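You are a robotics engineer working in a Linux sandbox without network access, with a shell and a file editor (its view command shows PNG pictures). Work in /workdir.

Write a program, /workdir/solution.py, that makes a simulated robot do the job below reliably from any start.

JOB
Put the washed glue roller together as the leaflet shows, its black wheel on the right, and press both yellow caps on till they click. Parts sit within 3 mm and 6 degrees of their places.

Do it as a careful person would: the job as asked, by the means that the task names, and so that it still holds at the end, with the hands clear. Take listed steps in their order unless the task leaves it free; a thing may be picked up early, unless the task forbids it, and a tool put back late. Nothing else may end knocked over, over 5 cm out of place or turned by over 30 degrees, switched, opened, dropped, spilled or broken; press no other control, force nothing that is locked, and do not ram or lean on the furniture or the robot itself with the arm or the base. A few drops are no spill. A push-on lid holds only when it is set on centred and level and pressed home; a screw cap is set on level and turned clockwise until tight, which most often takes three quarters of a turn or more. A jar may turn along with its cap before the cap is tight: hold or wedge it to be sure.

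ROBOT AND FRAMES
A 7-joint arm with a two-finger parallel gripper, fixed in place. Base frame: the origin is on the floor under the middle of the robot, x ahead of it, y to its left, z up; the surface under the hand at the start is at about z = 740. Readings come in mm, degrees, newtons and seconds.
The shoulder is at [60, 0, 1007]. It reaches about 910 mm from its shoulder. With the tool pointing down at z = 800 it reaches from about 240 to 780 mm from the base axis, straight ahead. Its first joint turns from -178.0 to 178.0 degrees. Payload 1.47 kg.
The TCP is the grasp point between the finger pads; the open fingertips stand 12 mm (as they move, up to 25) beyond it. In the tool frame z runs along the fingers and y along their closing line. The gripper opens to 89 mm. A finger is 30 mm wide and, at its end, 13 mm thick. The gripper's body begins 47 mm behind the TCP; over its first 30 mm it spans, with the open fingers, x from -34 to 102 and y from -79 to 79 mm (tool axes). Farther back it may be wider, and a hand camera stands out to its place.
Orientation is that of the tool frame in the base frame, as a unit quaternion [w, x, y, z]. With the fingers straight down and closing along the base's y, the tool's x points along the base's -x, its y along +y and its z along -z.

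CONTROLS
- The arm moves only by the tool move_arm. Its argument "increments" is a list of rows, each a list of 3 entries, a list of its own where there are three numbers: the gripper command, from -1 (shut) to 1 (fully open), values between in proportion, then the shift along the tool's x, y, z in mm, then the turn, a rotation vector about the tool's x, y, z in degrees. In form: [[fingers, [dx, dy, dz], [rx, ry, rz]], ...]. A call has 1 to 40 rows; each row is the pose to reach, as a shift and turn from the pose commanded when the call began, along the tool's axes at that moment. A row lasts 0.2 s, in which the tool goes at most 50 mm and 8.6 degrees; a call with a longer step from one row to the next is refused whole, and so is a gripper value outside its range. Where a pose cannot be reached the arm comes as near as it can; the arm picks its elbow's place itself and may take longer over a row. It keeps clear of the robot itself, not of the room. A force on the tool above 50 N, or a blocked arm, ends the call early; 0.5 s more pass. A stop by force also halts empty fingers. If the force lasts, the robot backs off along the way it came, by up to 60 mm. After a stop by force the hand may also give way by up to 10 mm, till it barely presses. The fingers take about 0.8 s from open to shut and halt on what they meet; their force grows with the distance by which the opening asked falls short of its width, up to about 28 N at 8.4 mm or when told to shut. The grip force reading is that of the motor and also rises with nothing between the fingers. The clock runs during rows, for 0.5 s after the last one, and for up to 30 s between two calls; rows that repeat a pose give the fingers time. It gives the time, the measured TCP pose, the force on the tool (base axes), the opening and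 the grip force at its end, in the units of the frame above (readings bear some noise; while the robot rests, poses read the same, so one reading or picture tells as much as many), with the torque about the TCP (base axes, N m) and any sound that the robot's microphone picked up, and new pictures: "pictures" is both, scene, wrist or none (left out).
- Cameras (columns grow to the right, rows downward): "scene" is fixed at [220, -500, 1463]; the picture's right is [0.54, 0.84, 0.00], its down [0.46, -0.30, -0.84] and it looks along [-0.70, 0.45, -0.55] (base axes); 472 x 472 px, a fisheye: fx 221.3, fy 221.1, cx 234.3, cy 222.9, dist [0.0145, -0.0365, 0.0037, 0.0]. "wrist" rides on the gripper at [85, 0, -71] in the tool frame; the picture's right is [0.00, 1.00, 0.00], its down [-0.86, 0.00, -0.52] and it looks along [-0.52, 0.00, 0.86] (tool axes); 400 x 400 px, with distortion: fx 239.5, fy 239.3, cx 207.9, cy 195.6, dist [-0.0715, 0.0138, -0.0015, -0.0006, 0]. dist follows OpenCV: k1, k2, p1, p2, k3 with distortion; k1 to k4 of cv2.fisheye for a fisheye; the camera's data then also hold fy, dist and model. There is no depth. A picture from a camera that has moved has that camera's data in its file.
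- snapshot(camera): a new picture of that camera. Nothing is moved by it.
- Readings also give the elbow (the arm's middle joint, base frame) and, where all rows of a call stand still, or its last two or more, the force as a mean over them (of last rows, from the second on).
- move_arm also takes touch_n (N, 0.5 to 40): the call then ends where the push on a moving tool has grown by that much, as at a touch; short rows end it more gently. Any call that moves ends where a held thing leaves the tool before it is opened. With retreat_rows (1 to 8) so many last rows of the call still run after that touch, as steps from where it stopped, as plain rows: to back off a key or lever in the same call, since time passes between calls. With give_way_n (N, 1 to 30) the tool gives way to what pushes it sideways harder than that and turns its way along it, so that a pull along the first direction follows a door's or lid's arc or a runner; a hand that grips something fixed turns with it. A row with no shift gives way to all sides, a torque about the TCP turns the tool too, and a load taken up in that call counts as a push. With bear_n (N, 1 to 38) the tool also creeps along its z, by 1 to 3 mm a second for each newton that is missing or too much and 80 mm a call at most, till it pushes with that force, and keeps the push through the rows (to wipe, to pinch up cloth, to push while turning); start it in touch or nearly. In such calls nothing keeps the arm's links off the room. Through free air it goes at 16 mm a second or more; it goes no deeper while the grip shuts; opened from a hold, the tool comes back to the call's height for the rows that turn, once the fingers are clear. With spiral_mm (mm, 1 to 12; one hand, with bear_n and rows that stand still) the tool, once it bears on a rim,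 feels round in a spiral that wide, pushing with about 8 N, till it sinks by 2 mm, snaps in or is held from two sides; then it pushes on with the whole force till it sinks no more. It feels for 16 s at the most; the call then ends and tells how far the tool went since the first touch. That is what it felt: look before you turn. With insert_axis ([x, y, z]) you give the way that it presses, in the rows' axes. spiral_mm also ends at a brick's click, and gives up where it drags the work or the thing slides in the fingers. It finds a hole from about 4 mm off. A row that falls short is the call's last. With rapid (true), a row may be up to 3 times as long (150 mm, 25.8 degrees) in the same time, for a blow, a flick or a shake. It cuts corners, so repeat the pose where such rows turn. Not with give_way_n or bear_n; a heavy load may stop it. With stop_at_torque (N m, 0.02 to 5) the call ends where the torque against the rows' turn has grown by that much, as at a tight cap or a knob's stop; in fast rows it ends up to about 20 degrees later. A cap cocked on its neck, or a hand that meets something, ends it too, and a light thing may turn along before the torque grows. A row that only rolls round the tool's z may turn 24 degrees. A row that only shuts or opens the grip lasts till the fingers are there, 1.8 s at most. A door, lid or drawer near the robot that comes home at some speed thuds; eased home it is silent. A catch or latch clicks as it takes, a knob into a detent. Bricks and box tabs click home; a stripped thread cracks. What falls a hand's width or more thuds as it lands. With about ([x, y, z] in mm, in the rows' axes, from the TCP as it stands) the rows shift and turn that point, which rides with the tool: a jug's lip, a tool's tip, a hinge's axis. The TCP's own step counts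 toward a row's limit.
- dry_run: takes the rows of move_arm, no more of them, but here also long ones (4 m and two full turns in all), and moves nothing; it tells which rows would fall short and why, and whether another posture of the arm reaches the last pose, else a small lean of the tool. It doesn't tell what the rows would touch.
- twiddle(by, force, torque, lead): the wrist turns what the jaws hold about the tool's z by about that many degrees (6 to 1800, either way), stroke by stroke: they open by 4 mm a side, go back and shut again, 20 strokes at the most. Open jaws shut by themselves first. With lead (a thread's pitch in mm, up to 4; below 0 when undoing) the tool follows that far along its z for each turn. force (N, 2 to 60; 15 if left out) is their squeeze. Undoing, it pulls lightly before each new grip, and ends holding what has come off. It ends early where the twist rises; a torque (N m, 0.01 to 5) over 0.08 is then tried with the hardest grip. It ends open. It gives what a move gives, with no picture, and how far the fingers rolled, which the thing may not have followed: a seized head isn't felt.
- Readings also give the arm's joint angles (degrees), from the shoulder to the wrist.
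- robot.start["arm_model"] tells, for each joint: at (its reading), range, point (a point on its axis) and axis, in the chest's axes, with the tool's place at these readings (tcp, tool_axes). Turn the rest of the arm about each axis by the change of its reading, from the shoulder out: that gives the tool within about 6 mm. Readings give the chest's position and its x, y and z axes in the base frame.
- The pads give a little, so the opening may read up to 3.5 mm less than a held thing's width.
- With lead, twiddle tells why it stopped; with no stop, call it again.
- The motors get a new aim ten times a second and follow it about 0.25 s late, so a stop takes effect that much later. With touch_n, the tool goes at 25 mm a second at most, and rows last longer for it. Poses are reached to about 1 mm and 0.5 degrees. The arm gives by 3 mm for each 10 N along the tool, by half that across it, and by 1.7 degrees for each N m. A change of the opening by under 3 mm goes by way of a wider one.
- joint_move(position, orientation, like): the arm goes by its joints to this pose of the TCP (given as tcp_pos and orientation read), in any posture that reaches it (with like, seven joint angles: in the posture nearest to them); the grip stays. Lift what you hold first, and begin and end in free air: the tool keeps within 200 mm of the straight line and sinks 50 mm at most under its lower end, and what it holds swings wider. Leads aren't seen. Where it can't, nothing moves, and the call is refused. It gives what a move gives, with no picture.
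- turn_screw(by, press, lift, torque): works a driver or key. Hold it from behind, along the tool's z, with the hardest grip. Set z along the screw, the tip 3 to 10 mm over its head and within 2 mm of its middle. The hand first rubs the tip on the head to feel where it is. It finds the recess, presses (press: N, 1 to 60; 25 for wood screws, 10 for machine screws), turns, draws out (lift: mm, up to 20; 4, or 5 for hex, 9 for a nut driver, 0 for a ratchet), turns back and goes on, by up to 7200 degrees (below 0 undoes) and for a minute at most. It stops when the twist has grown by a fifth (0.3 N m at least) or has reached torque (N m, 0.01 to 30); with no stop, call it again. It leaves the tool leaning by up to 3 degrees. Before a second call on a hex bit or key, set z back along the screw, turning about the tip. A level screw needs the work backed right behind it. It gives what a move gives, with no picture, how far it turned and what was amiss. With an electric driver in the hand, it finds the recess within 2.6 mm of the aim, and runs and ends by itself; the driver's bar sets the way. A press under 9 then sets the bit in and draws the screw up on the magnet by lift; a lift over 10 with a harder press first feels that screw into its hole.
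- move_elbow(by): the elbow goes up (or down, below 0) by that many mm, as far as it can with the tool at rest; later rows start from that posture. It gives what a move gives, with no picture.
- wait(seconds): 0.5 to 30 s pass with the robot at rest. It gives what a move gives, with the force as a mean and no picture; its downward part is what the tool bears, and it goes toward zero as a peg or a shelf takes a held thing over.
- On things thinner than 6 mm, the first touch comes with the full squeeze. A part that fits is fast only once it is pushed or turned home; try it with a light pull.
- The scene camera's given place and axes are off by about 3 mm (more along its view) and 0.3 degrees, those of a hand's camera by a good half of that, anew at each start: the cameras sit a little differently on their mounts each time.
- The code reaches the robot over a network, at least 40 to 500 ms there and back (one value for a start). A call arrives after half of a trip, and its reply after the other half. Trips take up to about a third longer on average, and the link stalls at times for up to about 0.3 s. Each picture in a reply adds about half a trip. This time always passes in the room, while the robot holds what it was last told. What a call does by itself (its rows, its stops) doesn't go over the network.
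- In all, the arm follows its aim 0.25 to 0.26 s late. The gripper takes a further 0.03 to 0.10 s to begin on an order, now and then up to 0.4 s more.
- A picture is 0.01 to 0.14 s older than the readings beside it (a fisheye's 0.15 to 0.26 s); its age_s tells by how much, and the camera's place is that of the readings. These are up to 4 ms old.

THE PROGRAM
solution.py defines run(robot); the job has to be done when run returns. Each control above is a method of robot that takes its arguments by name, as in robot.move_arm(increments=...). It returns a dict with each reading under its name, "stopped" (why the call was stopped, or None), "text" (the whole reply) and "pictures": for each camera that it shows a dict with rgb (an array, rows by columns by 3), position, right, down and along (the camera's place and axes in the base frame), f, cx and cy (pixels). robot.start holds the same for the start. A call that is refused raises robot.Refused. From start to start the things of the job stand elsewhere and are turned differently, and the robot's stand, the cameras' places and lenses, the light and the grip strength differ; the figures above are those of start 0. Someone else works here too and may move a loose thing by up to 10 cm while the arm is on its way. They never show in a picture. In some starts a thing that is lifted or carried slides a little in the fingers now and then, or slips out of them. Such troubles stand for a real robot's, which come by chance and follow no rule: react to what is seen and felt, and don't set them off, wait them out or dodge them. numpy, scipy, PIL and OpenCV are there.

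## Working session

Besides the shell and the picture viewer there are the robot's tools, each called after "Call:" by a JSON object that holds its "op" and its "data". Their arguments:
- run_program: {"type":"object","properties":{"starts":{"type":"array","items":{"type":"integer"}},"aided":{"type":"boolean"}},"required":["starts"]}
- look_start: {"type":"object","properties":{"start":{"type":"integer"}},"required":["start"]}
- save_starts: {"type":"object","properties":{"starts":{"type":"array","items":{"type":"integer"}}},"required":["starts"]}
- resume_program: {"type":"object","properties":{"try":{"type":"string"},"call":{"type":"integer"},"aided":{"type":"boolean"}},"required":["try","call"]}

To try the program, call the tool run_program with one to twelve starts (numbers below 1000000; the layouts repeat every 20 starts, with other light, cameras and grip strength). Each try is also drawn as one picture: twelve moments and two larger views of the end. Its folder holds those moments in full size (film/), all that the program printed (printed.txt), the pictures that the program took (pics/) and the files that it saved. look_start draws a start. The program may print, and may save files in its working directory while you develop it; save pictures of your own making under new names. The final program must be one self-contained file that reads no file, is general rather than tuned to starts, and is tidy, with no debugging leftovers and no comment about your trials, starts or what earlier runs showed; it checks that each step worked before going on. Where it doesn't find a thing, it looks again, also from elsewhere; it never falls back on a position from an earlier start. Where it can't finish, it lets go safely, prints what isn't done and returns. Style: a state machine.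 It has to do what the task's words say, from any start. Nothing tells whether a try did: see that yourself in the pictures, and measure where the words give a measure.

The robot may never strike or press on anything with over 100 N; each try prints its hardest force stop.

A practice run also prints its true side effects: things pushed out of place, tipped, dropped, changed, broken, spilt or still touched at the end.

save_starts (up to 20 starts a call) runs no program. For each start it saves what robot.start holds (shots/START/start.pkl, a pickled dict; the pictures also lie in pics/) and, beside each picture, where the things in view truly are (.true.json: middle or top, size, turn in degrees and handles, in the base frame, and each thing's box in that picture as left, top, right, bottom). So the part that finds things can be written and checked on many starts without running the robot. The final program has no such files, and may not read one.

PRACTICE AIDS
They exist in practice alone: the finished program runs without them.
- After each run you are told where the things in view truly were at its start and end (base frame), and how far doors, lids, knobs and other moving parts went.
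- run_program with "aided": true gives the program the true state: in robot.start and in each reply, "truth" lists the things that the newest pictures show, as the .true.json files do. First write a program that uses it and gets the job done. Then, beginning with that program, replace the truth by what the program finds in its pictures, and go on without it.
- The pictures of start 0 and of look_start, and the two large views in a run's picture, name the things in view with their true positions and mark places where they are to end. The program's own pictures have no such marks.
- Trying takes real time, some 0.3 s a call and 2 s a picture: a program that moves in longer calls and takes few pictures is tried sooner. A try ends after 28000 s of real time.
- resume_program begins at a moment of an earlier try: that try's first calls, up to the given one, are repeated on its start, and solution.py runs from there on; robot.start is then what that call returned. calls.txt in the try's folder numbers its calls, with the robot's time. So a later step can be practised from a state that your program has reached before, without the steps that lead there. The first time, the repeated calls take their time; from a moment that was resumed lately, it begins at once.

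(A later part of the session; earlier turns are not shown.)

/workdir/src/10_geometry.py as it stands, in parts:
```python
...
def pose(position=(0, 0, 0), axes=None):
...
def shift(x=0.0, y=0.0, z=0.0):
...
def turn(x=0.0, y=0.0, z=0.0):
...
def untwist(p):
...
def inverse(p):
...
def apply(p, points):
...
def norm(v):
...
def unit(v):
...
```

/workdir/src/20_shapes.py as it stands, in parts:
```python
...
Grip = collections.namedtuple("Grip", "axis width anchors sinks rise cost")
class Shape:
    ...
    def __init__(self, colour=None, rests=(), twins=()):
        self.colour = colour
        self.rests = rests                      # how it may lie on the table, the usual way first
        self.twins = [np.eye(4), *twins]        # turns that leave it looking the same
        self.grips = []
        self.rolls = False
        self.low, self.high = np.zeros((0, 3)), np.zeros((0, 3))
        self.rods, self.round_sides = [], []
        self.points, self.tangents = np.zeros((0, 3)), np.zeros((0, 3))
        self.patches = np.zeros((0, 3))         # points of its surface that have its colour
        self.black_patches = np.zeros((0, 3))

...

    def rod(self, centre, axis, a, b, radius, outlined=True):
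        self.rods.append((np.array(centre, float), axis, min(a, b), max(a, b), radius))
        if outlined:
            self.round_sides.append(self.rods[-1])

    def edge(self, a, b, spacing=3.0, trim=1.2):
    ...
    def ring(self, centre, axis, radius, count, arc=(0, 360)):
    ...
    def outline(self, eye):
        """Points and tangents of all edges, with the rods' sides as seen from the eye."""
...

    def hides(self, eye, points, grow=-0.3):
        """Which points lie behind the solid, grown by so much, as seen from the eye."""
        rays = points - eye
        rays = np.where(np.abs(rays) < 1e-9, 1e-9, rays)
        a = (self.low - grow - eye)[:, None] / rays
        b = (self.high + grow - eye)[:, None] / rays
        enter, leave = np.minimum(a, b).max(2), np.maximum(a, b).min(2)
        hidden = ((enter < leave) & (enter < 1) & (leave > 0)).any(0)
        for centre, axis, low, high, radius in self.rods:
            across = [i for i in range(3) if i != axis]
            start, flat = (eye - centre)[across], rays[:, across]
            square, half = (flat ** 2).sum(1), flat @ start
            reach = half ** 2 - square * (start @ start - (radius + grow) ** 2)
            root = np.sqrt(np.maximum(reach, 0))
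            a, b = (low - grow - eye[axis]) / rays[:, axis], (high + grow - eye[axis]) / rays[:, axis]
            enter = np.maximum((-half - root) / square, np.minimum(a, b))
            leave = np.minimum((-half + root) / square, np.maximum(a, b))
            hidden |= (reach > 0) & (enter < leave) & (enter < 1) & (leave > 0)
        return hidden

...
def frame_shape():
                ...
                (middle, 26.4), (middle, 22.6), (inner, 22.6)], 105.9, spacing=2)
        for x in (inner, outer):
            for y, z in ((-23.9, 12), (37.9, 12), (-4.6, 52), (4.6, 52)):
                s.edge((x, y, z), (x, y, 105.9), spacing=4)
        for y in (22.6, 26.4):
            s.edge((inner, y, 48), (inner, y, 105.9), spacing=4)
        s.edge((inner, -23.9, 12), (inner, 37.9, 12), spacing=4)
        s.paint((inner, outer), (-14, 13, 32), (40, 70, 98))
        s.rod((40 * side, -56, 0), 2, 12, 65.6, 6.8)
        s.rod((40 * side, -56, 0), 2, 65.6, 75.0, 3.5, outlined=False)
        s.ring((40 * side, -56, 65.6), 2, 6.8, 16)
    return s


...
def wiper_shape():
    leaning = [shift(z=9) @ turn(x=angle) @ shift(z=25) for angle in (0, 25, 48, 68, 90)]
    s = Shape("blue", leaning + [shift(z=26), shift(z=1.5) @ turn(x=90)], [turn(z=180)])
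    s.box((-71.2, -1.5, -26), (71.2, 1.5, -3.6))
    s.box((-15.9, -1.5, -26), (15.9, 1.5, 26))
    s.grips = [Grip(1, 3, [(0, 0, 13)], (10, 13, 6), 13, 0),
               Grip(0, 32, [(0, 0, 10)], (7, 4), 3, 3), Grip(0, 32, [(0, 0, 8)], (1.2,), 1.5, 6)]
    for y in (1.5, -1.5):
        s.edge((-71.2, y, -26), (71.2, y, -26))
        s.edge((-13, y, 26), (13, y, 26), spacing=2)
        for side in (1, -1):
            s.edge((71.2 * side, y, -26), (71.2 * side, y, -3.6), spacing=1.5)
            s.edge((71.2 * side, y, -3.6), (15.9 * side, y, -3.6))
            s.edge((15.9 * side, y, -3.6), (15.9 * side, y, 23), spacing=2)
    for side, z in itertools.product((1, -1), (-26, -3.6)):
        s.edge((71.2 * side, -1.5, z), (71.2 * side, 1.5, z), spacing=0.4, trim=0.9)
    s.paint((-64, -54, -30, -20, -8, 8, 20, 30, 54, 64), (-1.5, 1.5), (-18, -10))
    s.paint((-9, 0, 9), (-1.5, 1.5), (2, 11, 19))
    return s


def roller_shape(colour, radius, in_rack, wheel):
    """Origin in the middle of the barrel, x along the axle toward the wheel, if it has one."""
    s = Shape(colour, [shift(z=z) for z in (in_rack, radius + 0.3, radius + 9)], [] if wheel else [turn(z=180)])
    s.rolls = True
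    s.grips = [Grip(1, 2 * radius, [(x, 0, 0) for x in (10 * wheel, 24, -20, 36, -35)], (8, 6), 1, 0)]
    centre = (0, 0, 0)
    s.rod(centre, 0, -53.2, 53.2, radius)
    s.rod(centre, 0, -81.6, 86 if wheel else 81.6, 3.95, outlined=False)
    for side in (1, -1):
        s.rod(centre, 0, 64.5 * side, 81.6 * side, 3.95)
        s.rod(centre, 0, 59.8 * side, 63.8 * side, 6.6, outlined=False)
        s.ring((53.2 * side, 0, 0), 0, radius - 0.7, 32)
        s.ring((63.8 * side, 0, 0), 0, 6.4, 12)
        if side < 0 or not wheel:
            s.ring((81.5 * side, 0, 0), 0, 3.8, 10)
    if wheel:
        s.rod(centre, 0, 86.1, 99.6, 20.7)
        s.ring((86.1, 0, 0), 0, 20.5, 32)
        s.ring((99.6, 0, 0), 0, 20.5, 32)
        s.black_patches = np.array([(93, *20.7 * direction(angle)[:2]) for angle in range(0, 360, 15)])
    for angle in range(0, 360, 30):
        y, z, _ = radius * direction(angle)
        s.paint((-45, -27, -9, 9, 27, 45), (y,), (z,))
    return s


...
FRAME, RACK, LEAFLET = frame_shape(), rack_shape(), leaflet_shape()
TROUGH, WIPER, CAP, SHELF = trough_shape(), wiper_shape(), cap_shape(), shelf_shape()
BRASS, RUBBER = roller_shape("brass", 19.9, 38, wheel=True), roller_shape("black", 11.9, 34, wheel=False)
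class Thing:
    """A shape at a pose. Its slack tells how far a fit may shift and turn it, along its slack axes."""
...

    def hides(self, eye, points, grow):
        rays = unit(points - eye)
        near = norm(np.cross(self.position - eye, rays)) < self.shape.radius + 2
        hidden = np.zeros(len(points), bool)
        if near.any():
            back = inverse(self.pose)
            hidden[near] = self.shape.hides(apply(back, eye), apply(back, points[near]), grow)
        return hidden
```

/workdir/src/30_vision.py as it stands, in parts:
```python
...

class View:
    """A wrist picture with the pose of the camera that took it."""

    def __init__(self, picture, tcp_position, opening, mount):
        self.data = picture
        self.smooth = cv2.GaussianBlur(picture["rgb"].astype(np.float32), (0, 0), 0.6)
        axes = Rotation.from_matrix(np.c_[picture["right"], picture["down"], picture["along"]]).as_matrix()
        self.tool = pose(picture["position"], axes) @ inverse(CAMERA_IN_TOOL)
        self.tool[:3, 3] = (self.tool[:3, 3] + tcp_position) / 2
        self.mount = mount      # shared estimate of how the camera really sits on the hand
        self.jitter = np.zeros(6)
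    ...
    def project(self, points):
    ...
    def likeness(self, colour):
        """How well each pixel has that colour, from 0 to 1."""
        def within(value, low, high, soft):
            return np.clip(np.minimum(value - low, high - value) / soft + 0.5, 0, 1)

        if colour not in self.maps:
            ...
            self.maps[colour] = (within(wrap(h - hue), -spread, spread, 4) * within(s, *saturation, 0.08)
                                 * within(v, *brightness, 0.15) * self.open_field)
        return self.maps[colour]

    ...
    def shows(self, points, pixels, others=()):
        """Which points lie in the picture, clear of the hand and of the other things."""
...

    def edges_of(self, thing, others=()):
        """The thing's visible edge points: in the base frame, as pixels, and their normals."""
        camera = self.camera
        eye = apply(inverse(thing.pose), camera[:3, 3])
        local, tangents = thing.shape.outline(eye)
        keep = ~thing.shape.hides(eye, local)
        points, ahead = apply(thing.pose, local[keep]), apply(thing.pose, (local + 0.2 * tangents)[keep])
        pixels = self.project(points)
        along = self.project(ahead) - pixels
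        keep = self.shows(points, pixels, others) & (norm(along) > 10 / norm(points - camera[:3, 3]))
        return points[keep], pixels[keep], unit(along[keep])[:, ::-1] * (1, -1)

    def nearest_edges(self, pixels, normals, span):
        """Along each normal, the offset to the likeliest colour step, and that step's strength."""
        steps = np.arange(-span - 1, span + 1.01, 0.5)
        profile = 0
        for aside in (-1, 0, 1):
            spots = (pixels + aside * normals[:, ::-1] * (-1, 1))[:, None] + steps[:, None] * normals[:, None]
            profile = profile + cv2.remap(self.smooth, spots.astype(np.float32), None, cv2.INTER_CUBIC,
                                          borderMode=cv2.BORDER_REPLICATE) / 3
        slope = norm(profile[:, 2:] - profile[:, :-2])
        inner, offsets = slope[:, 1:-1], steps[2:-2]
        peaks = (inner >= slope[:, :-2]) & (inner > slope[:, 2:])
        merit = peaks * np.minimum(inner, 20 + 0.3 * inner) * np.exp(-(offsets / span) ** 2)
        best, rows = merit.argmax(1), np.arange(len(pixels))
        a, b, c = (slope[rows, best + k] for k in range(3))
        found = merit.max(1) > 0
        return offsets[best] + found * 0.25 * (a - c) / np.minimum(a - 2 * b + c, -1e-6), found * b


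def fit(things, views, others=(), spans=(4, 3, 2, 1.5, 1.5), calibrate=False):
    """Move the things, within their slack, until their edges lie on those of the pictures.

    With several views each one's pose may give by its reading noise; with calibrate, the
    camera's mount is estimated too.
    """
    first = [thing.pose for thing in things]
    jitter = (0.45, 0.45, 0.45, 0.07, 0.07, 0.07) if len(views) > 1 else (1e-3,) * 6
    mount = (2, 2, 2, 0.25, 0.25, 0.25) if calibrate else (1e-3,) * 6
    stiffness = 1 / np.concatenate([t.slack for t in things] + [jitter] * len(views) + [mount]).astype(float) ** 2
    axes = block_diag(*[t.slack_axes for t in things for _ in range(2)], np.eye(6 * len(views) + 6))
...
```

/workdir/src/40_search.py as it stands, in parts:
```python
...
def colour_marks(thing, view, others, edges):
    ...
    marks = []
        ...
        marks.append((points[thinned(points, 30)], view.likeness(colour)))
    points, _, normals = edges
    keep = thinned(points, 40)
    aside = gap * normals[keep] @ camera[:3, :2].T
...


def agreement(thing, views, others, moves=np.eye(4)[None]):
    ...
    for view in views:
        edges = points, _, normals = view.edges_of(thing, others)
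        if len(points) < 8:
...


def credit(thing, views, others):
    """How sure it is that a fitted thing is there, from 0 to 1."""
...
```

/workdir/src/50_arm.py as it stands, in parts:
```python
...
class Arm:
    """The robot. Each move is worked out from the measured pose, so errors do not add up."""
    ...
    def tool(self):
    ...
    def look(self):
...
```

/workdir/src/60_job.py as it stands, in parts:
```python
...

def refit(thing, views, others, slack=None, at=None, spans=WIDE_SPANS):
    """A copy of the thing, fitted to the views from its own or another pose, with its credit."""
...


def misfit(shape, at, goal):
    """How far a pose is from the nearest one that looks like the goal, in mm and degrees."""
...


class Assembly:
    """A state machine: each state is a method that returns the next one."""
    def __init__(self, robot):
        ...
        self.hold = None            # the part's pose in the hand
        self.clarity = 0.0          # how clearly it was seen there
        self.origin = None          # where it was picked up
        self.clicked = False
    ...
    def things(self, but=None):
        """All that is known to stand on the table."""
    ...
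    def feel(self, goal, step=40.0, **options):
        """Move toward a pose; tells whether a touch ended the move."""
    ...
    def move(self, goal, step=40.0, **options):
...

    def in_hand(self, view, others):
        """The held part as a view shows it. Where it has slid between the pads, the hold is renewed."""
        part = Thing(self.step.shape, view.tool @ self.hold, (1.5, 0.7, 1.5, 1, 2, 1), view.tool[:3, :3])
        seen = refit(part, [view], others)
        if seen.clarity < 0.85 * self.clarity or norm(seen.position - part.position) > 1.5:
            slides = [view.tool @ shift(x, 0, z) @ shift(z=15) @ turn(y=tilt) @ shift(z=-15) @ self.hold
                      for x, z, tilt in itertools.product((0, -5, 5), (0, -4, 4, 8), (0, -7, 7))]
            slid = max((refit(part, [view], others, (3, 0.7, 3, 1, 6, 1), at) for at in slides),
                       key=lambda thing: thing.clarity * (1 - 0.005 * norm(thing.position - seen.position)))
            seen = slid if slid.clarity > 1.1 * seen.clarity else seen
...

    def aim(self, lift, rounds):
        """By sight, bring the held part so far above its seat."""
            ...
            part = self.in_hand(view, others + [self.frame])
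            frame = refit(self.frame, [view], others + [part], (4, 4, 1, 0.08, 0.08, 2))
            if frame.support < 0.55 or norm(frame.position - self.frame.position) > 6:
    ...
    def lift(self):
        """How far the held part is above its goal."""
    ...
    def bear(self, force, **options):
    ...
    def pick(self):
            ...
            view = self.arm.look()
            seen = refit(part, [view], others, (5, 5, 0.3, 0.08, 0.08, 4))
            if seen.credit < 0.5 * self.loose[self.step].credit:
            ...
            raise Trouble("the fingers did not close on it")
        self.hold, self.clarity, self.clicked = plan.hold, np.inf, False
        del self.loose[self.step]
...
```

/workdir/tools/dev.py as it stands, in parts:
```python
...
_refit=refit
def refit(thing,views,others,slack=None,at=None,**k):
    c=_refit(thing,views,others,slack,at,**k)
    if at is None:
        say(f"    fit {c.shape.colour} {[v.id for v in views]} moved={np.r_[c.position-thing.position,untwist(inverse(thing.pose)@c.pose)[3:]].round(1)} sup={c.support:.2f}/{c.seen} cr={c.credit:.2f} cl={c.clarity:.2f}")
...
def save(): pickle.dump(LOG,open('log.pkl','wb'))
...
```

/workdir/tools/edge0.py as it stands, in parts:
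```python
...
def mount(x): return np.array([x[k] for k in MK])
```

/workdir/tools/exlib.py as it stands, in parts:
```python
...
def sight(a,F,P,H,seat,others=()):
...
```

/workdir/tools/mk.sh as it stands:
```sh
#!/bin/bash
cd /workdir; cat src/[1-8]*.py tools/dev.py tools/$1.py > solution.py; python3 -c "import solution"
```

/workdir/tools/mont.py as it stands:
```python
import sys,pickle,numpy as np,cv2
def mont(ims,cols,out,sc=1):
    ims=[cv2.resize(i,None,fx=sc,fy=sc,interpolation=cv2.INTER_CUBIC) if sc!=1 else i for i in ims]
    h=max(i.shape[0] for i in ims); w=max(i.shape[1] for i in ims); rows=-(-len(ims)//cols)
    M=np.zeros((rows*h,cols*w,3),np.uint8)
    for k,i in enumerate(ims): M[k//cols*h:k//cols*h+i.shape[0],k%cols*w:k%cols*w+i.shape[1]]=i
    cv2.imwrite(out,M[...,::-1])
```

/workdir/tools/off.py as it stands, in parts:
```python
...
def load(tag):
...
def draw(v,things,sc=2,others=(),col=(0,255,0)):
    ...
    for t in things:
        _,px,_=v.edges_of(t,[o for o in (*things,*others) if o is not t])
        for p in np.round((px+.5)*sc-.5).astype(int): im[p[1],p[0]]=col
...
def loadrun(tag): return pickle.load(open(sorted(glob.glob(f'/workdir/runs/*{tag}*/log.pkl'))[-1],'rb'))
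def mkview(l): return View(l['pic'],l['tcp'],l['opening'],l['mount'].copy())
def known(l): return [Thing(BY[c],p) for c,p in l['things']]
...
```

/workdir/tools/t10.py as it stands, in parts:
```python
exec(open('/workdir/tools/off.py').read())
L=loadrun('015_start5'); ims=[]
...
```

View /workdir/out/a.png

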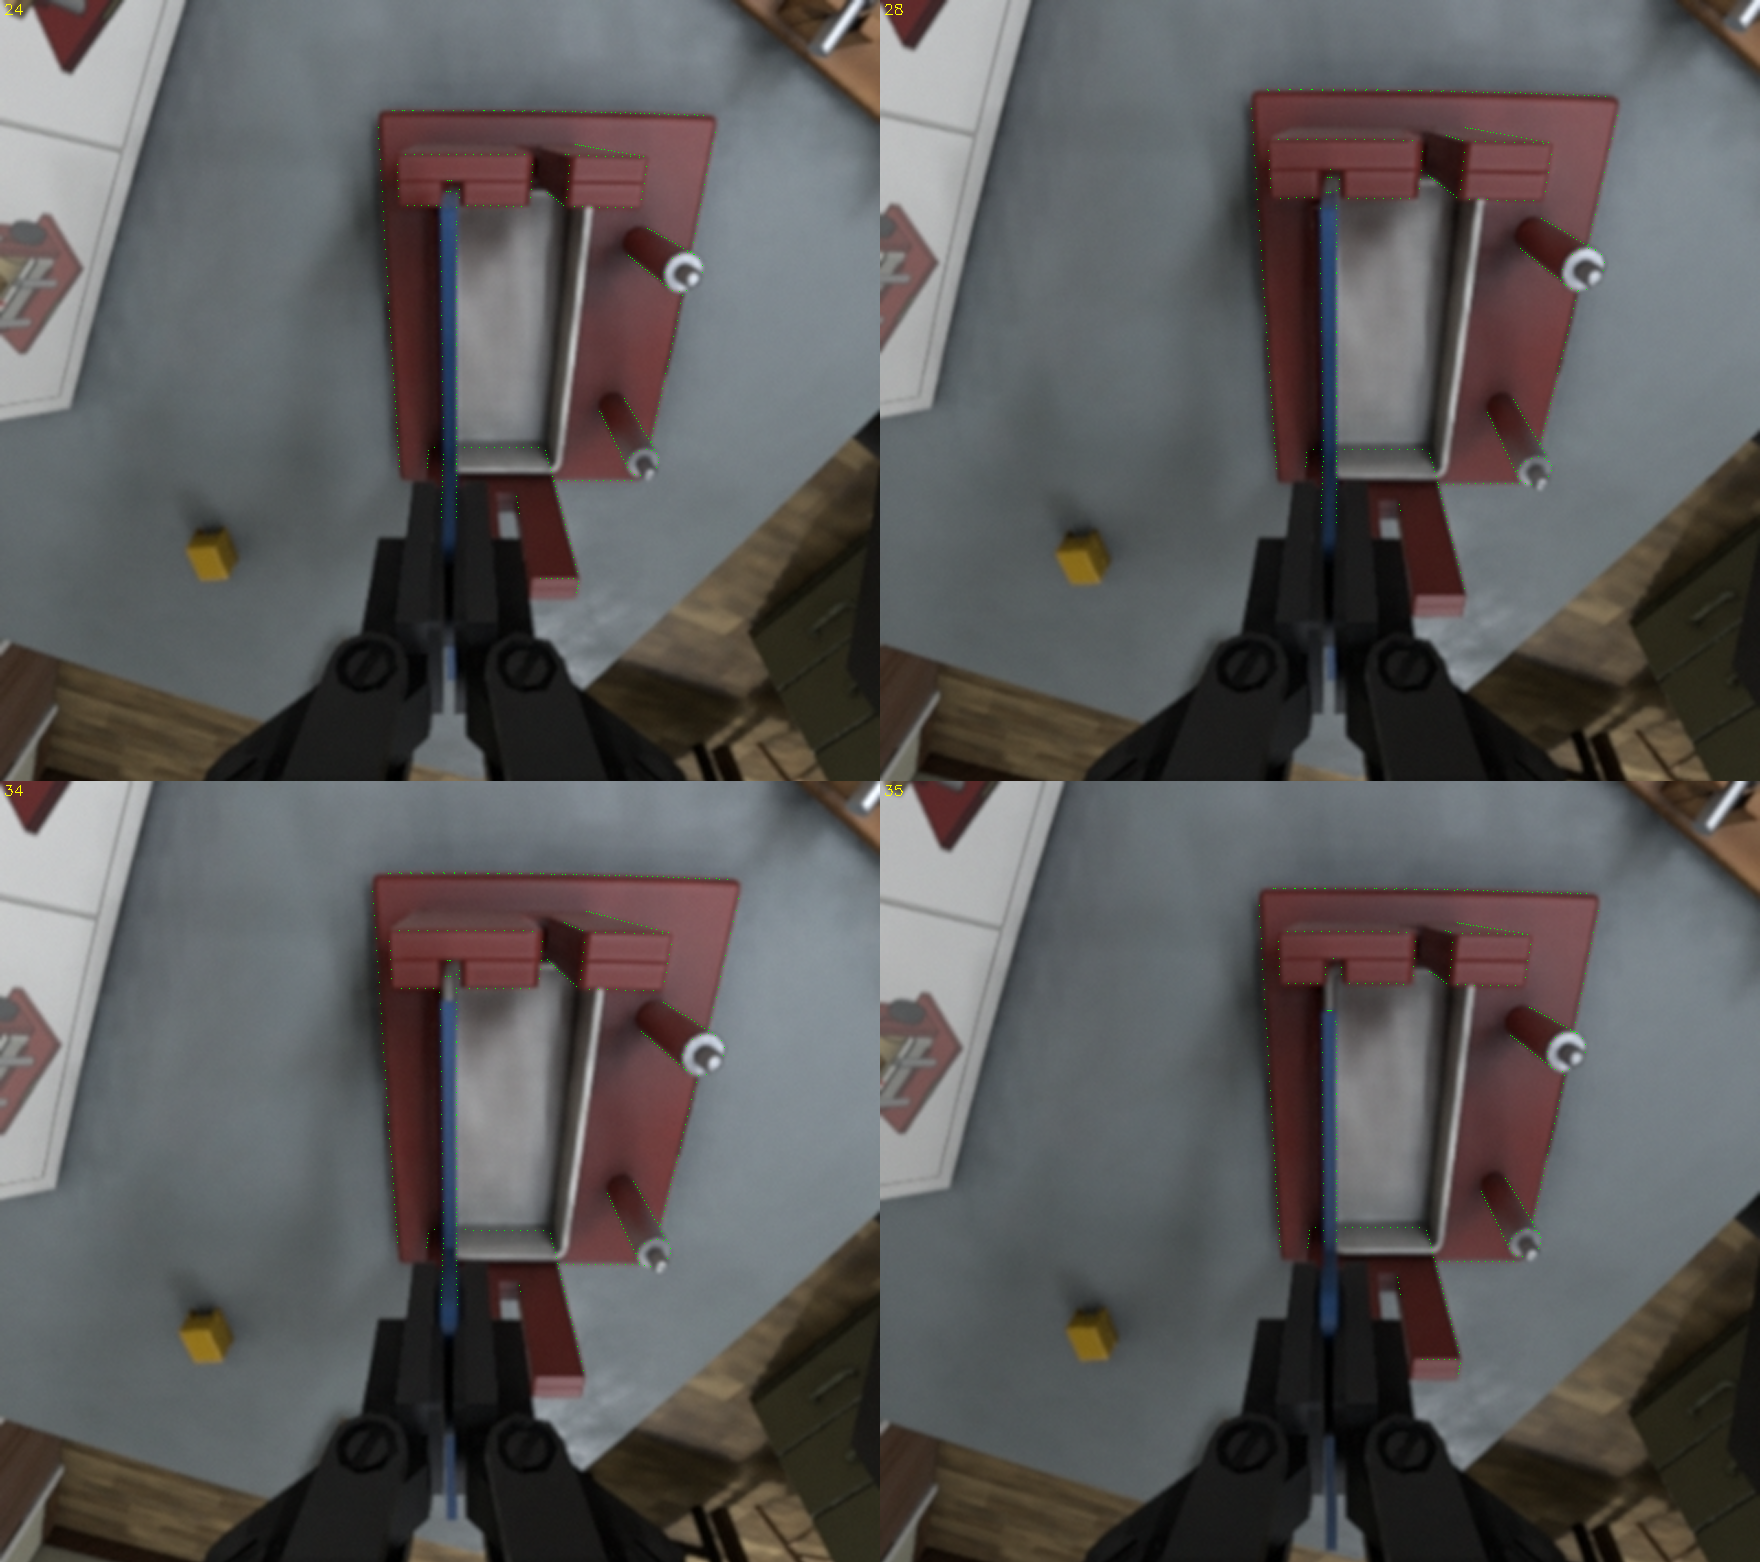

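```bash
cd /workdir && cat > tools/ex9.py <<'E'
BY={s.colour:s for s in (FRAME,RACK,LEAFLET,TROUGH,WIPER,CAP,SHELF,BRASS,RUBBER)}
def run(robot):
    L=pickle.load(open('/workdir/runs/015_start9/log.pkl','rb'))[28]
    a=Arm(robot); a.grip=-1; a.mount[:]=L['mount']; K=[Thing(BY[c],p) for c,p in L['things']]; F=K[0]
    ref=[None]
    def meas(tag):
        v=a.look(); w=Thing(WIPER,v.tool@L['hold'])
        f=_refit(F,[v],K[1:]+[w],(4,4,2,.1,.1,2),spans=(4,3,2,1.5,1.5,1.5))
        t=inverse(f.pose)@v.tool
        if ref[0] is None: ref[0]=t
        print(tag,untwist(inverse(ref[0])@t),'read',untwist(inverse(ref[0])@inverse(F.pose)@v.tool),'%.2f'%f.support)
    def rows(*r,**o):
        a.reading=robot.move_arm(increments=[[-1,list(map(float,x[:3])),list(map(float,x[3:]))] for x in r],**o)
    def hop(d,up=12):
        d=np.r_[d,np.zeros(6-len(d))]
        rows(*[d+[0,0,-up*k,0,0,0] for k in (.5,1,1,.75,.5,.25,0)])
    rows((0,0,-10,0,0,0)); 
    hop([0]); meas('first')
    for i in range(3): hop([0]); meas('same')
    for i in range(5): hop([0,.3]); meas('y+.3')
    for i in range(5): hop([-.3,-.3]); meas('x-.3 y-.3')
    for i in range(4): hop([0,0,0,0,0,.15]); meas('yaw+.15')
    for i in range(4): hop([0,0,0,0,0,-.15]); meas('yaw-.15')
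    rows((0,0,-30,0,0,0),(0,0,-60,0,0,0)); meas('up60')
    for i in range(6): rows(*[(0,0,2.5*k,0,0,0) for k in (1,2,3,4)]); meas('down10')
    save()
E
tools/mk.sh ex9
```

```text
(no output)
```

Call:
{"op": "resume_program", "data": {"try": "015_start9", "call": 83, "aided": true}}

```text
start 9: the program ran to its end; ended at 244 s after 59 calls; force stops 0; side effects: gr wiper is still touched; picture: runs/016_start9/film.png
truly, at the start (base frame, mm): roller frame middle [332.0, 447.0, 793.0], turned -17.0 degrees; glue trough middle [16.0, 578.0, 754.0], turned 150.0 degrees; glue wiper middle [522.0, 324.0, 774.0], turned -45.0 degrees; brass roller middle [419.0, 208.0, 778.0], turned -45.0 degrees; rubber roller middle [469.0, 271.0, 774.0], turned -45.0 degrees; feed shelf middle [80.0, 649.0, 745.0], turned 139.0 degrees; bearing cap middle [246.0, 671.0, 750.0], turned -102.0 degrees; bearing cap middle [188.0, 513.0, 750.0], turned 89.0 degrees; roller leaflet middle [571.0, 602.0, 873.0], turned -49.0 degrees
truly, at the end (base frame, mm): roller frame middle [332.0, 447.0, 793.0], turned -17.0 degrees; glue trough middle [335.0, 460.0, 769.0], turned -17.0 degrees; glue wiper middle [337.0, 484.0, 884.0], turned -17.0 degrees; brass roller middle [419.0, 208.0, 778.0], turned -45.0 degrees; rubber roller middle [469.0, 271.0, 774.0], turned -45.0 degrees; feed shelf middle [80.0, 649.0, 745.0], turned 139.0 degrees; bearing cap middle [246.0, 671.0, 750.0], turned -102.0 degrees; bearing cap middle [188.0, 513.0, 750.0], turned 89.0 degrees; roller leaflet middle [571.0, 602.0, 873.0], turned -49.0 degrees
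] 0.86
same [-0.44  1.95  0.12  0.09  0.05  0.07] read [ 0.05  2.16 -0.24  0.09  0.15 -0.09] 0.85
y+.3 [-0.64  1.12 -0.03 -0.05  0.04  0.03] read [-0.54  1.92 -0.3  -0.06  0.13 -0.1 ] 0.86
y+.3 [-0.02  0.65  0.06  0.03  0.02 -0.02] read [-0.44  0.89 -0.67  0.03  0.04 -0.12] 0.87
y+.3 [-0.07  1.21  0.37  0.    0.03 -0.01] read [-0.44  1.42 -0.37  0.01  0.03 -0.12] 0.89
y+.3 [-0.64  1.72  0.73  0.01  0.01  0.  ] read [-1.53  2.39  0.35 -0.01  0.04 -0.1 ] 0.86
y+.3 [-0.79  2.8   0.37 -0.   -0.02  0.01] read [-0.99  2.63  0.14  0.01  0.04 -0.1 ] 0.84
x-.3 y-.3 [-1.3   2.09  1.2   0.02  0.07  0.  ] read [-1.81  2.42  1.08  0.04  0.13 -0.11] 0.86
x-.3 y-.3 [-1.9   2.26  0.12  0.07  0.03 -0.04] read [-2.87  2.68  0.03  0.1   0.05 -0.03] 0.87
x-.3 y-.3 [-2.39  1.69  0.36  0.03  0.08  0.01] read [-2.48  1.66 -0.68  0.03  0.17 -0.14] 0.89
x-.3 y-.3 [-2.05  1.63  1.1   0.03  0.06 -0.03] read [-2.42  1.48  1.42  0.05  0.11 -0.08] 0.87
x-.3 y-.3 [-2.38  1.25  0.56 -0.02  0.04 -0.  ] read [-3.02  2.11 -0.73 -0.04  0.1  -0.13] 0.86
yaw+.15 [-2.12  1.99  1.12 -0.02  0.02  0.01] read [-2.71  2.56  1.38 -0.02  0.05 -0.09] 0.87
yaw+.15 [-1.9   1.72  0.66 -0.02  0.02 -0.02] read [-2.49  2.28  0.93 -0.02  0.05 -0.09] 0.87
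yaw+.15 [-1.09  0.84  0.39 -0.04 -0.01  0.52] read [-1.82  1.62 -0.11 -0.04  0.02  0.44] 0.86
yaw+.15 [-2.21  0.74 -0.27 -0.02  0.02  0.46] read [-2.19  0.42 -0.73  0.    0.05  0.41] 0.86
yaw-.15 [-2.53  1.11  0.32 -0.02  0.02  0.47] read [-2.44  0.76 -0.32  0.    0.05  0.41] 0.89
yaw-.15 [-2.45  1.39  0.67 -0.01  0.02  0.49] read [-3.01  1.6   0.05 -0.    0.08  0.38] 0.89
yaw-.15 [-1.66  0.96  0.56 -0.03 -0.06 -0.01] read [-2.22  2.08 -0.01 -0.02 -0.06 -0.11] 0.89
yaw-.15 [-0.95  1.37  0.74 -0.09 -0.04  0.01] read [-1.9   2.32  0.92 -0.08 -0.   -0.08] 0.84
up60 [ -1.78   0.96 -58.67  -0.02  -0.07   0.02] read [ -2.86   0.51 -57.88  -0.02  -0.03  -0.06] 0.85
down10 [ -1.34   0.77 -49.1   -0.09  -0.07   0.01] read [ -2.72   1.69 -49.54  -0.1   -0.03  -0.14] 0.81
down10 [ -2.05   0.78 -39.06  -0.07   0.     0.01] read [ -2.35   1.41 -40.25  -0.08   0.02  -0.02] 0.85
down10 [ -2.17   0.68 -29.2   -0.1   -0.02   0.02] read [ -2.89   1.65 -29.13  -0.1    0.04  -0.05] 0.84
down10 [ -3.05   1.   -19.55  -0.03   0.05   0.04] read [ -3.54   1.78 -19.26  -0.03   0.11  -0.1 ] 0.84
down10 [-2.77  0.94 -9.39 -0.03  0.01 -0.02] read [ -3.06   0.54 -10.66  -0.01   0.06  -0.18] 0.89
down10 [-2.71  0.95  0.85 -0.06  0.    0.01] read [-3.83  1.56 -0.13 -0.07  0.01 -0.17] 0.89
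```

```bash
cd /workdir && head -5 runs/016_start9/printed.txt
```

```text
first [0. 0. 0. 0. 0. 0.] read [-0.36  0.37  0.05  0.03  0.05 -0.08] 0.88
same [-0.56  1.41 -0.33  0.07 -0.03  0.03] read [-0.73  1.44 -1.    0.08 -0.01  0.04] 0.85
same [-0.55  1.88  0.31  0.08  0.05  0.02] read [-0.04  2.19  0.01  0.1   0.15 -0.09] 0.86
same [-0.44  1.95  0.12  0.09  0.05  0.07] read [ 0.05  2.16 -0.24  0.09  0.15 -0.09] 0.85
y+.3 [-0.64  1.12 -0.03 -0.05  0.04  0.03] read [-0.54  1.92 -0.3  -0.06  0.13 -0.1 ] 0.86
```

```bash
cd /workdir && cp -r src src_v1 && python3 - <<'E'
import re
p='src/30_vision.py'; s=open(p).read()
a=s.index('    def edges_of(self'); 
s=s[:a]+'''    def edges_of(self, thing, others=()):
        """The points of the thing's edges that are in sight."""
        camera, back = self.camera, inverse(thing.pose)
        eye = apply(back, camera[:3, 3])
        local, tangents = thing.shape.outline(eye)
        keep = ~thing.shape.hides(eye, local)
        points, ahead = apply(thing.pose, local[keep]), apply(thing.pose, (local + 0.2 * tangents)[keep])
        pixels = self.project(points)
        along = self.project(ahead) - pixels
        keep = self.shows(points, pixels, others) & (norm(along) > 10 / norm(points - camera[:3, 3]))
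        points, pixels, normals = points[keep], pixels[keep], unit(along[keep])[:, ::-1] * (1, -1)
        ends = (apply(back, points + aside * normals @ camera[:3, :2].T) for aside in (1.2, -1.2))
        plus, minus = (thing.shape.hides(eye, eye + 4 * (end - eye), 0, coloured=True) for end in ends)
        return Edges(points, pixels, normals, 1.0 * plus - minus)

    def gradients(self, edges):
        """How many pixels each edge point goes along its normal for a mm along x, y and z."""
        return np.stack([((self.project(edges.points + 0.01 * e) - edges.pixels) * edges.normals).sum(1) / 0.01
                         for e in (X, Y, Z)], 1)

    def steps_across(self, edges, colour, span):
        """Offsets along the edges' normals, the colour step at each, and how well its sides suit the edge."""
        offsets = np.arange(-span - 2, span + 2.01, 0.5)

        def profile(image, aside):
            spots = edges.pixels + aside * edges.normals[:, ::-1] * (-1, 1)
            spots = spots[:, None] + offsets[:, None] * edges.normals[:, None]
            return cv2.remap(image, spots.astype(np.float32), None, cv2.INTER_CUBIC, borderMode=cv2.BORDER_REPLICATE)

        rgb = sum(profile(self.smooth, aside) for aside in (-1, 0, 1)) / 3
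        tint = np.clip(profile(self.likeness(colour), 0), 0, 1)
        plus, minus, sides = tint[:, 8:], tint[:, :-8], edges.sides[:, None]
        inside, outside = np.where(sides > 0, plus, minus), np.where(sides > 0, minus, plus)
        suiting = np.where(sides == 0, 0.7, (0.3 + 0.7 * inside) * (1 - 0.3 * outside))
        return offsets[4:-4], norm(rgb[:, 5:-3] - rgb[:, 3:-5]), suiting

    def nearest_edges(self, edges, colour, span):
        """Along each normal, the offset to the likeliest colour step, its strength and how well it suits."""
        offsets, slope, suiting = self.steps_across(edges, colour, span + 0.5)
        inner, offsets, suiting = slope[:, 1:-1], offsets[1:-1], suiting[:, 1:-1]
        peaks = (inner >= slope[:, :-2]) & (inner > slope[:, 2:])
        merit = peaks * np.minimum(inner, 20 + 0.3 * inner) * suiting * np.exp(-(offsets / span) ** 2)
        best, rows = merit.argmax(1), np.arange(len(merit))
        a, b, c = (slope[rows, best + k] for k in range(3))
        found = merit.max(1) > 0
        return offsets[best] + found * 0.25 * (a - c) / np.minimum(a - 2 * b + c, -1e-6), found * b, suiting[rows, best]


def levers(gradients, arms):
    return np.c_[gradients, np.radians(np.cross(arms, gradients))]


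SCATTER = np.random.default_rng(0).uniform(-1, 1, (4000, 6)).astype(np.float32)


def align(thing, views, others, span):
    """Of many poses within the thing's slack and so many pixels, take the one whose edges fit best."""
    axes = block_diag(thing.slack_axes, thing.slack_axes)
    rows, merits = [np.zeros((0, 6))], []
    for view in views:
        edges = view.edges_of(thing, others)
        if len(edges.points) > 2:
            _, slope, suiting = view.steps_across(edges, thing.shape.colour, span + 3)
            peaks = slope * (slope >= cv2.dilate(slope, np.ones((1, 3))))
            merits.append(suiting * peaks ** 2 / (peaks ** 2 + 60))
            rows.append(levers(view.gradients(edges), edges.points - thing.position) @ axes)
    if not merits:
        return
    rows, merits = np.vstack(rows), np.vstack(merits)
    limits = np.minimum(2 * np.array(thing.slack), span / np.maximum(np.percentile(np.abs(rows), 97, axis=0), 1e-6))
    rows, width = (2 * rows * limits).astype(np.float32), merits.shape[1]
    best = np.zeros((1, 6), np.float32)
    for spread, blur in ((1, 3), (0.35, 2), (0.15, 1.5), (0.06, 1.5)):
        field = np.max([np.roll(merits, k, 1) * np.exp(-0.5 * (k / blur) ** 2) for k in range(-6, 7)], 0)
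        field[:, :3] = field[:, -3:] = 0
        tries = np.vstack([best, best[np.arange(len(SCATTER)) % len(best)] + spread * SCATTER])
        columns = np.clip(tries @ rows.T + width / 2, 0, width - 1).astype(np.int32)
        scores = field.take(columns + width * np.arange(len(rows), dtype=np.int32)).mean(1)
        scores *= 1 - 0.01 * ((tries * limits / thing.slack) ** 2).sum(1)
        best = tries[np.argsort(-scores)[:int(1 + 60 * spread)]]
    thing.move(axes @ (best[0] * limits))


def fit(things, views, others=(), spans=(2.5, 2, 1.5, 1.5), calibrate=False, first=None):
    """Move the things until their edges lie on those of the pictures, within their slack from the first poses.

    With several views each one's pose may give by its reading noise; with calibrate, the
    camera's mount is estimated too.
    """
    first = first or [thing.pose for thing in things]
    jitter = (0.45, 0.45, 0.45, 0.07, 0.07, 0.07) if len(views) > 1 else (1e-3,) * 6
    mount = (2, 2, 2, 0.25, 0.25, 0.25) if calibrate else (1e-3,) * 6
    stiffness = 1 / np.concatenate([t.slack for t in things] + [jitter] * len(views) + [mount]).astype(float) ** 2
    axes = block_diag(*[t.slack_axes for t in things for _ in range(2)], np.eye(6 * len(views) + 6))
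    prior = axes * stiffness @ axes.T
    for span in spans:
        moved = [np.r_[t.position - p[:3, 3], untwist(t.pose @ inverse(p))[3:]] for t, p in zip(things, first)]
        state = np.concatenate(moved + [v.jitter * (len(views) > 1) for v in views] + [views[0].mount * calibrate])
        normal, pull = prior.copy(), -prior @ state
        for i, thing in enumerate(things):
            found = clear = thing.seen = 0
            for j, view in enumerate(views):
                edges = view.edges_of(thing, [t for t in (*things, *others) if t is not thing])
                if len(edges.points) < 3:
                    continue
                offsets, strength, suiting = view.nearest_edges(edges, thing.shape.colour, span)
                weights = suiting * np.clip((strength - 2.5) / 10, 0, 1) / (1 + (offsets / (0.35 * span)) ** 2) ** 2
                found += np.sum(np.clip((strength - 2) / 4, 0, 1) * (np.abs(offsets) < 0.9))
                clear += np.sum(suiting * strength / (strength + 10) * np.exp(-offsets ** 2))
                thing.seen += len(offsets)
                gradients = view.gradients(edges)
                rows = np.zeros((len(offsets), len(prior)))
                rows[:, 6 * i:6 * i + 6] = levers(gradients, edges.points - thing.position)
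                for column, seat in ((6 * (len(things) + j), view.tool), (len(prior) - 6, view.camera)):
                    rows[:, column:column + 6] = -levers(gradients @ seat[:3, :3], apply(inverse(seat), edges.points))
                normal += rows.T @ (rows * weights[:, None])
                pull += rows.T @ (weights * offsets)
            thing.support, thing.clarity = found / max(thing.seen, 1), clear / max(thing.seen, 1)
        steps = np.linalg.solve(normal, pull).reshape(-1, 6)
        for thing, step in zip(things, steps):
            thing.move(step)
        if len(views) > 1:
            for view, step in zip(views, steps[len(things):]):
                view.jitter = view.jitter + step
        if calibrate:
            views[0].mount += steps[-1]
'''
s=s.replace('''

class View:''','''
# Edge points in the base frame and as pixels, their normals in the picture, and on which side of
# them (1 or -1) the thing's colour lies where they are on its outline against the background.
Edges = collections.namedtuple("Edges", "points pixels normals sides")


class View:''')
s=s.replace("* within(v, *brightness, 0.15) * self.open_field)","* within(v, *brightness, 0.15) * self.open_field).astype(np.float32)")
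open(p,'w').write(s)

p='src/20_shapes.py'; s=open(p).read()
s=s.replace('''    def hides(self, eye, points, grow=-0.3):
        """Which points lie behind the solid, grown by so much, as seen from the eye."""''','''    def hides(self, eye, points, grow=-0.3, coloured=False):
        """Which points lie behind the solid (or its coloured part), grown by so much, as seen from the eye."""''')
s=s.replace("for centre, axis, low, high, radius in self.rods:\n            across","for centre, axis, low, high, radius in self.coloured_rods if coloured else self.rods:\n            across")
s=s.replace("self.rods, self.round_sides = [], []","self.rods, self.round_sides, self.coloured_rods = [], [], []")
s=s.replace('''radius, outlined=True):
        self.rods.append((np.array(centre, float), axis, min(a, b), max(a, b), radius))
''','''radius, outlined=True, coloured=False):
        self.rods.append((np.array(centre, float), axis, min(a, b), max(a, b), radius))
        if coloured:
            self.coloured_rods.append(self.rods[-1])
''')
s=s.replace("2, 12, 65.6, 6.8)","2, 12, 65.6, 6.8, coloured=True)").replace("-53.2, 53.2, radius)","-53.2, 53.2, radius, coloured=True)")
s=s.replace("s.ring((53.2 * side, 0, 0), 0, radius - 0.7, 32)","s.ring((53.1 * side, 0, 0), 0, radius - 0.25, 40)")
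s=s.replace('''    def hides(self, eye, points, grow):
        rays''','''    def move(self, six):
        """Shift it and turn it about its origin, in the base frame's axes."""
        self.pose = pose(self.position + six[:3], (turn(*six[3:]) @ self.pose)[:3, :3])

    def hides(self, eye, points, grow):
        rays''')
open(p,'w').write(s)

p='src/40_search.py'; s=open(p).read()
s=s.replace("points, _, normals = edges\n","points, _, normals, _ = edges\n").replace("edges = points, _, normals = view","edges = points, _, normals, _ = view")
s=s.lstrip('\n'); open(p,'w').write('\n\n'+s)
for f in ('tools/off.py',):
    s=open(f).read().replace("_,px,_=v.edges_of","_,px,_,_=v.edges_of"); open(f,'w').write(s)
p='src/60_job.py'; s=open(p).read()
a=s.index('def refit('); b=s.index('def misfit')
s=s[:a]+'''def refit(thing, views, others, slack=None, span=10):
    """A copy of the thing, fitted to the views from up to so many pixels off, with its credit."""
    copy = Thing(thing.shape, thing.pose, slack or thing.slack, thing.slack_axes)
    align(copy, views, others, span)
    fit([copy], views, others, first=[thing.pose])
    copy.credit = credit(copy, views, others)
    return copy


'''+s[b:]
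open(p,'w').write(s)
E
cat > tools/t11.py <<'E'
exec(open('/workdir/tools/off.py').read())
def show(tag,t,ref): print(tag,t.shape.colour,untwist(inverse(ref)@t.pose).round(1),'sup %.2f/%d cl %.2f cr %.2f'%(t.support,t.seen,t.clarity,t.credit))
L=loadrun('015_start4')
for i in (12,13):
    v=mkview(L[i]); K=known(L[i]); t=[k for k in K if k.shape is TROUGH][0]; t0=time.time()
    show(i,refit(t,[v],[k for k in K if k is not t],(5,5,.5,.08,.08,4)),t.pose); 
print(time.time()-t0)
for i in (14,15,16,20,23):
    v=mkview(L[i]); K=known(L[i]); t=Thing(TROUGH,v.tool@L[14]['hold'],(4,.3,4,.2,5,.3),v.tool[:3,:3]); p=refit(t,[v],K,span=16); show(i,p,t.pose)
    if i>14: show(i,refit(K[0],[v],K[1:]+[p],(2,2,1,.08,.08,.5),span=6),K[0].pose)
for tag,ids,h in (('015_start9',(23,24,28,29,31,34,35,38),23),('015_start5',range(36,43),36)):
  L=loadrun(tag)
  for i in ids:
    v=mkview(L[i]); K=known(L[i]); t=Thing(WIPER,v.tool@L[h]['hold'],(4,.3,4,.2,5,.3),v.tool[:3,:3]); p=refit(t,[v],K,span=16); show(i,p,t.pose)
L=loadrun('015_start5'); V=[mkview(L[i]) for i in (53,54)]; K=known(L[53]); t=Thing(BRASS,K[0].pose@shift(z=56)); show('chk',refit(t,V,K,(4,4,4,5,5,5)),t.pose)
E
export OMP_NUM_THREADS=1 OPENBLAS_NUM_THREADS=1; python3 tools/t11.py
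```

```text
12 grey [-2.3  1.4  0.6 -0.  -0.  -0. ] sup 0.99/232 cl 0.55 cr 0.87
13 grey [-1.9  0.8  1.3 -0.  -0.  -0.1] sup 0.94/232 cl 0.45 cr 0.82
0.36758899688720703
14 grey [-2.8 -0.2  0.6  0.  -0.2  0.1] sup 0.84/171 cl 0.40 cr 0.68
15 grey [-3.1 -0.1  0.5  0.  -0.4  0.2] sup 0.78/174 cl 0.45 cr 0.65
15 red [ 1.4 -0.9  0.6 -0.   0.   0.2] sup 0.75/183 cl 0.47 cr 0.67
16 grey [-3.1 -0.1  0.6  0.  -0.4  0.1] sup 0.78/174 cl 0.46 cr 0.67
16 red [ 2.8  0.1  0.7 -0.  -0.   0.1] sup 0.85/172 cl 0.54 cr 0.71
20 grey [-3.1 -0.1  0.6  0.  -0.4  0.1] sup 0.78/174 cl 0.46 cr 0.69
20 red [ 2.1 -0.2  0.8 -0.  -0.   0.2] sup 0.76/144 cl 0.49 cr 0.61
23 grey [-3.1 -0.1  0.5  0.  -0.4  0.1] sup 0.77/174 cl 0.46 cr 0.68
23 red [ 2.  -0.8  0.1  0.  -0.   0.2] sup 0.89/143 cl 0.53 cr 0.71
23 blue [-1.8  0.1 -1.1  0.  -0.2 -0.1] sup 1.00/68 cl 0.71 cr 0.45
24 blue [-1.4  0.1 -0.5  0.  -0.5 -0.1] sup 0.99/68 cl 0.73 cr 0.75
28 blue [-1.7  0.1 -0.3  0.  -0.2 -0. ] sup 1.00/68 cl 0.72 cr 0.77
29 blue [ 1.7  0.2  0.1  0.1  1.9 -0. ] sup 0.98/91 cl 0.55 cr 0.45
31 blue [ 1.7  0.2 -2.   0.1  0.4 -0. ] sup 0.96/92 cl 0.56 cr 0.48
34 blue [-3.9  0.2  0.   0.   9.   0. ] sup 1.00/64 cl 0.74 cr 0.48
35 blue [ 1.7  0.1 -2.1  0.1  0.9  0. ] sup 0.92/92 cl 0.51 cr 0.22
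38 blue [ 2.   0.1  1.5 -0.  -1.3 -0.1] sup 0.87/91 cl 0.48 cr 0.29
36 blue [-0.7  0.3 -0.8  0.1 -0.1  0.2] sup 1.00/71 cl 0.73 cr 0.36
37 blue [-1.4  0.3 -2.1  0.   4.2  0.2] sup 0.95/82 cl 0.75 cr 0.58
38 blue [-0.7  0.3 -1.3  0.   5.5  0.2] sup 0.99/86 cl 0.75 cr 0.68
39 blue [-0.2  0.3 -1.   0.   6.5  0.2] sup 1.00/88 cl 0.73 cr 0.66
40 blue [-0.3  0.4 -0.8  0.1  6.1  0.2] sup 0.97/88 cl 0.73 cr 0.61
41 blue [-1.5  0.3 -1.4  0.   3.7  0.3] sup 0.96/82 cl 0.73 cr 0.66
42 blue [-0.2  0.3 -1.8 -0.   6.7  0.2] sup 0.99/90 cl 0.75 cr 0.64
chk brass [ 0.5  0.5 -0.7 -0.   0.2  0. ] sup 0.66/278 cl 0.30 cr 0.39
```

```bash
cd /workdir && python3 - <<'E'
p='src/60_job.py'; s=open(p).read()
a=s.index('    def in_hand('); b=s.index('    def aim(')
s=s[:a]+'''    def in_hand(self, view, others):
        """The held part as a view shows it. Where it has slid between the pads, the hold is renewed."""
        part = Thing(self.step.shape, view.tool @ self.hold, (4, 0.3, 4, 0.25, 5, 0.8), view.tool[:3, :3])
        seen = refit(part, [view], others, span=16)
        if norm(untwist(inverse(part.pose) @ seen.pose)) > 1.5:
            self.hold = inverse(view.tool) @ seen.pose
        return seen

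'''+s[b:]
s=s.replace("frame = refit(self.frame, [view], others + [part], (4, 4, 1, 0.08, 0.08, 2))","frame = refit(self.frame, [view], others + [part], (3, 3, 1, 0.08, 0.08, 1), span=7)")
s=s.replace("(5, 5, 0.3, 0.08, 0.08, 4))","(5, 5, 0.5, 0.08, 0.08, 4))")
s=s.replace("self.hold, self.clarity, self.clicked = plan.hold, np.inf, False","self.hold, self.clicked = plan.hold, False")
s=s.replace("        self.clarity = 0.0          # how clearly it was seen there\n","")
open(p,'w').write(s)
p='src/20_shapes.py'; s=open(p).read()
s=s.replace('''[Grip(1, 3, [(0, 0, 13)], (10, 13, 6), 13, 0),
               Grip(0, 32, [(0, 0, 10)], (7, 4), 3, 3), ''','''[Grip(0, 32, [(0, 0, 10)], (10, 7, 4), 13, 0), Grip(1, 3, [(0, 0, 13)], (10, 13, 6), 13, 5),
               ''')
open(p,'w').write(s)
p='tools/dev.py'; s=open(p).read()
s=s.replace('''def refit(thing,views,others,slack=None,at=None,**k):
    c=_refit(thing,views,others,slack,at,**k)
    if at is None:''','''def refit(thing,views,others,slack=None,quiet=False,**k):
    c=_refit(thing,views,others,slack,**k)
    if not quiet:''')
open(p,'w').write(s)
E
cat > tools/ex10.py <<'E'
_insert=Assembly.insert
def trial(self):
    if self.step.name!='wiper': return _insert(self)
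    a=self.arm; pickle.dump(dict(frame=self.frame.pose,hold=self.hold,goal=self.plan.goal,mount=a.mount,things=[(t.shape.colour,t.pose) for t in self.things()]),open('state.pkl','wb'))
    def state(tag):
        v=a.look(); others=self.things(but=self.frame); p=self.in_hand(v,others+[self.frame]); f=refit(self.frame,[v],others+[p],(3,3,1,.08,.08,1),span=7)
        print(tag,untwist(inverse(f.pose@inverse(self.frame.pose)@self.plan.goal)@p.pose).round(1),'hold',untwist(inverse(self.plan.hold)@inverse(v.tool)@p.pose).round(1),a.reading['wrist_force'],a.reading['wrist_torque'],'fr',(f.position-self.frame.position).round(1))
    for k in range(6):
        state(f'{k} aimed')
        t=self.feel(shift(z=-12)@a.tool,1.5,touch_n=3); print('  touch' if t else '  free','%.1f'%self.lift())
        if t or k%2: 
            self.bear(8,spiral_mm=2.5); state('  spiral')
        else:
            self.feel(shift(z=-self.lift()+3)@a.tool,3,give_way_n=2,touch_n=8); state('  giveway')
        self.feel(shift(z=66-self.lift())@a.tool,5,give_way_n=2)
        self.aim(61,3)
    return None
Assembly.insert=trial
E
tools/mk.sh ex10
```

```text
(no output)
```

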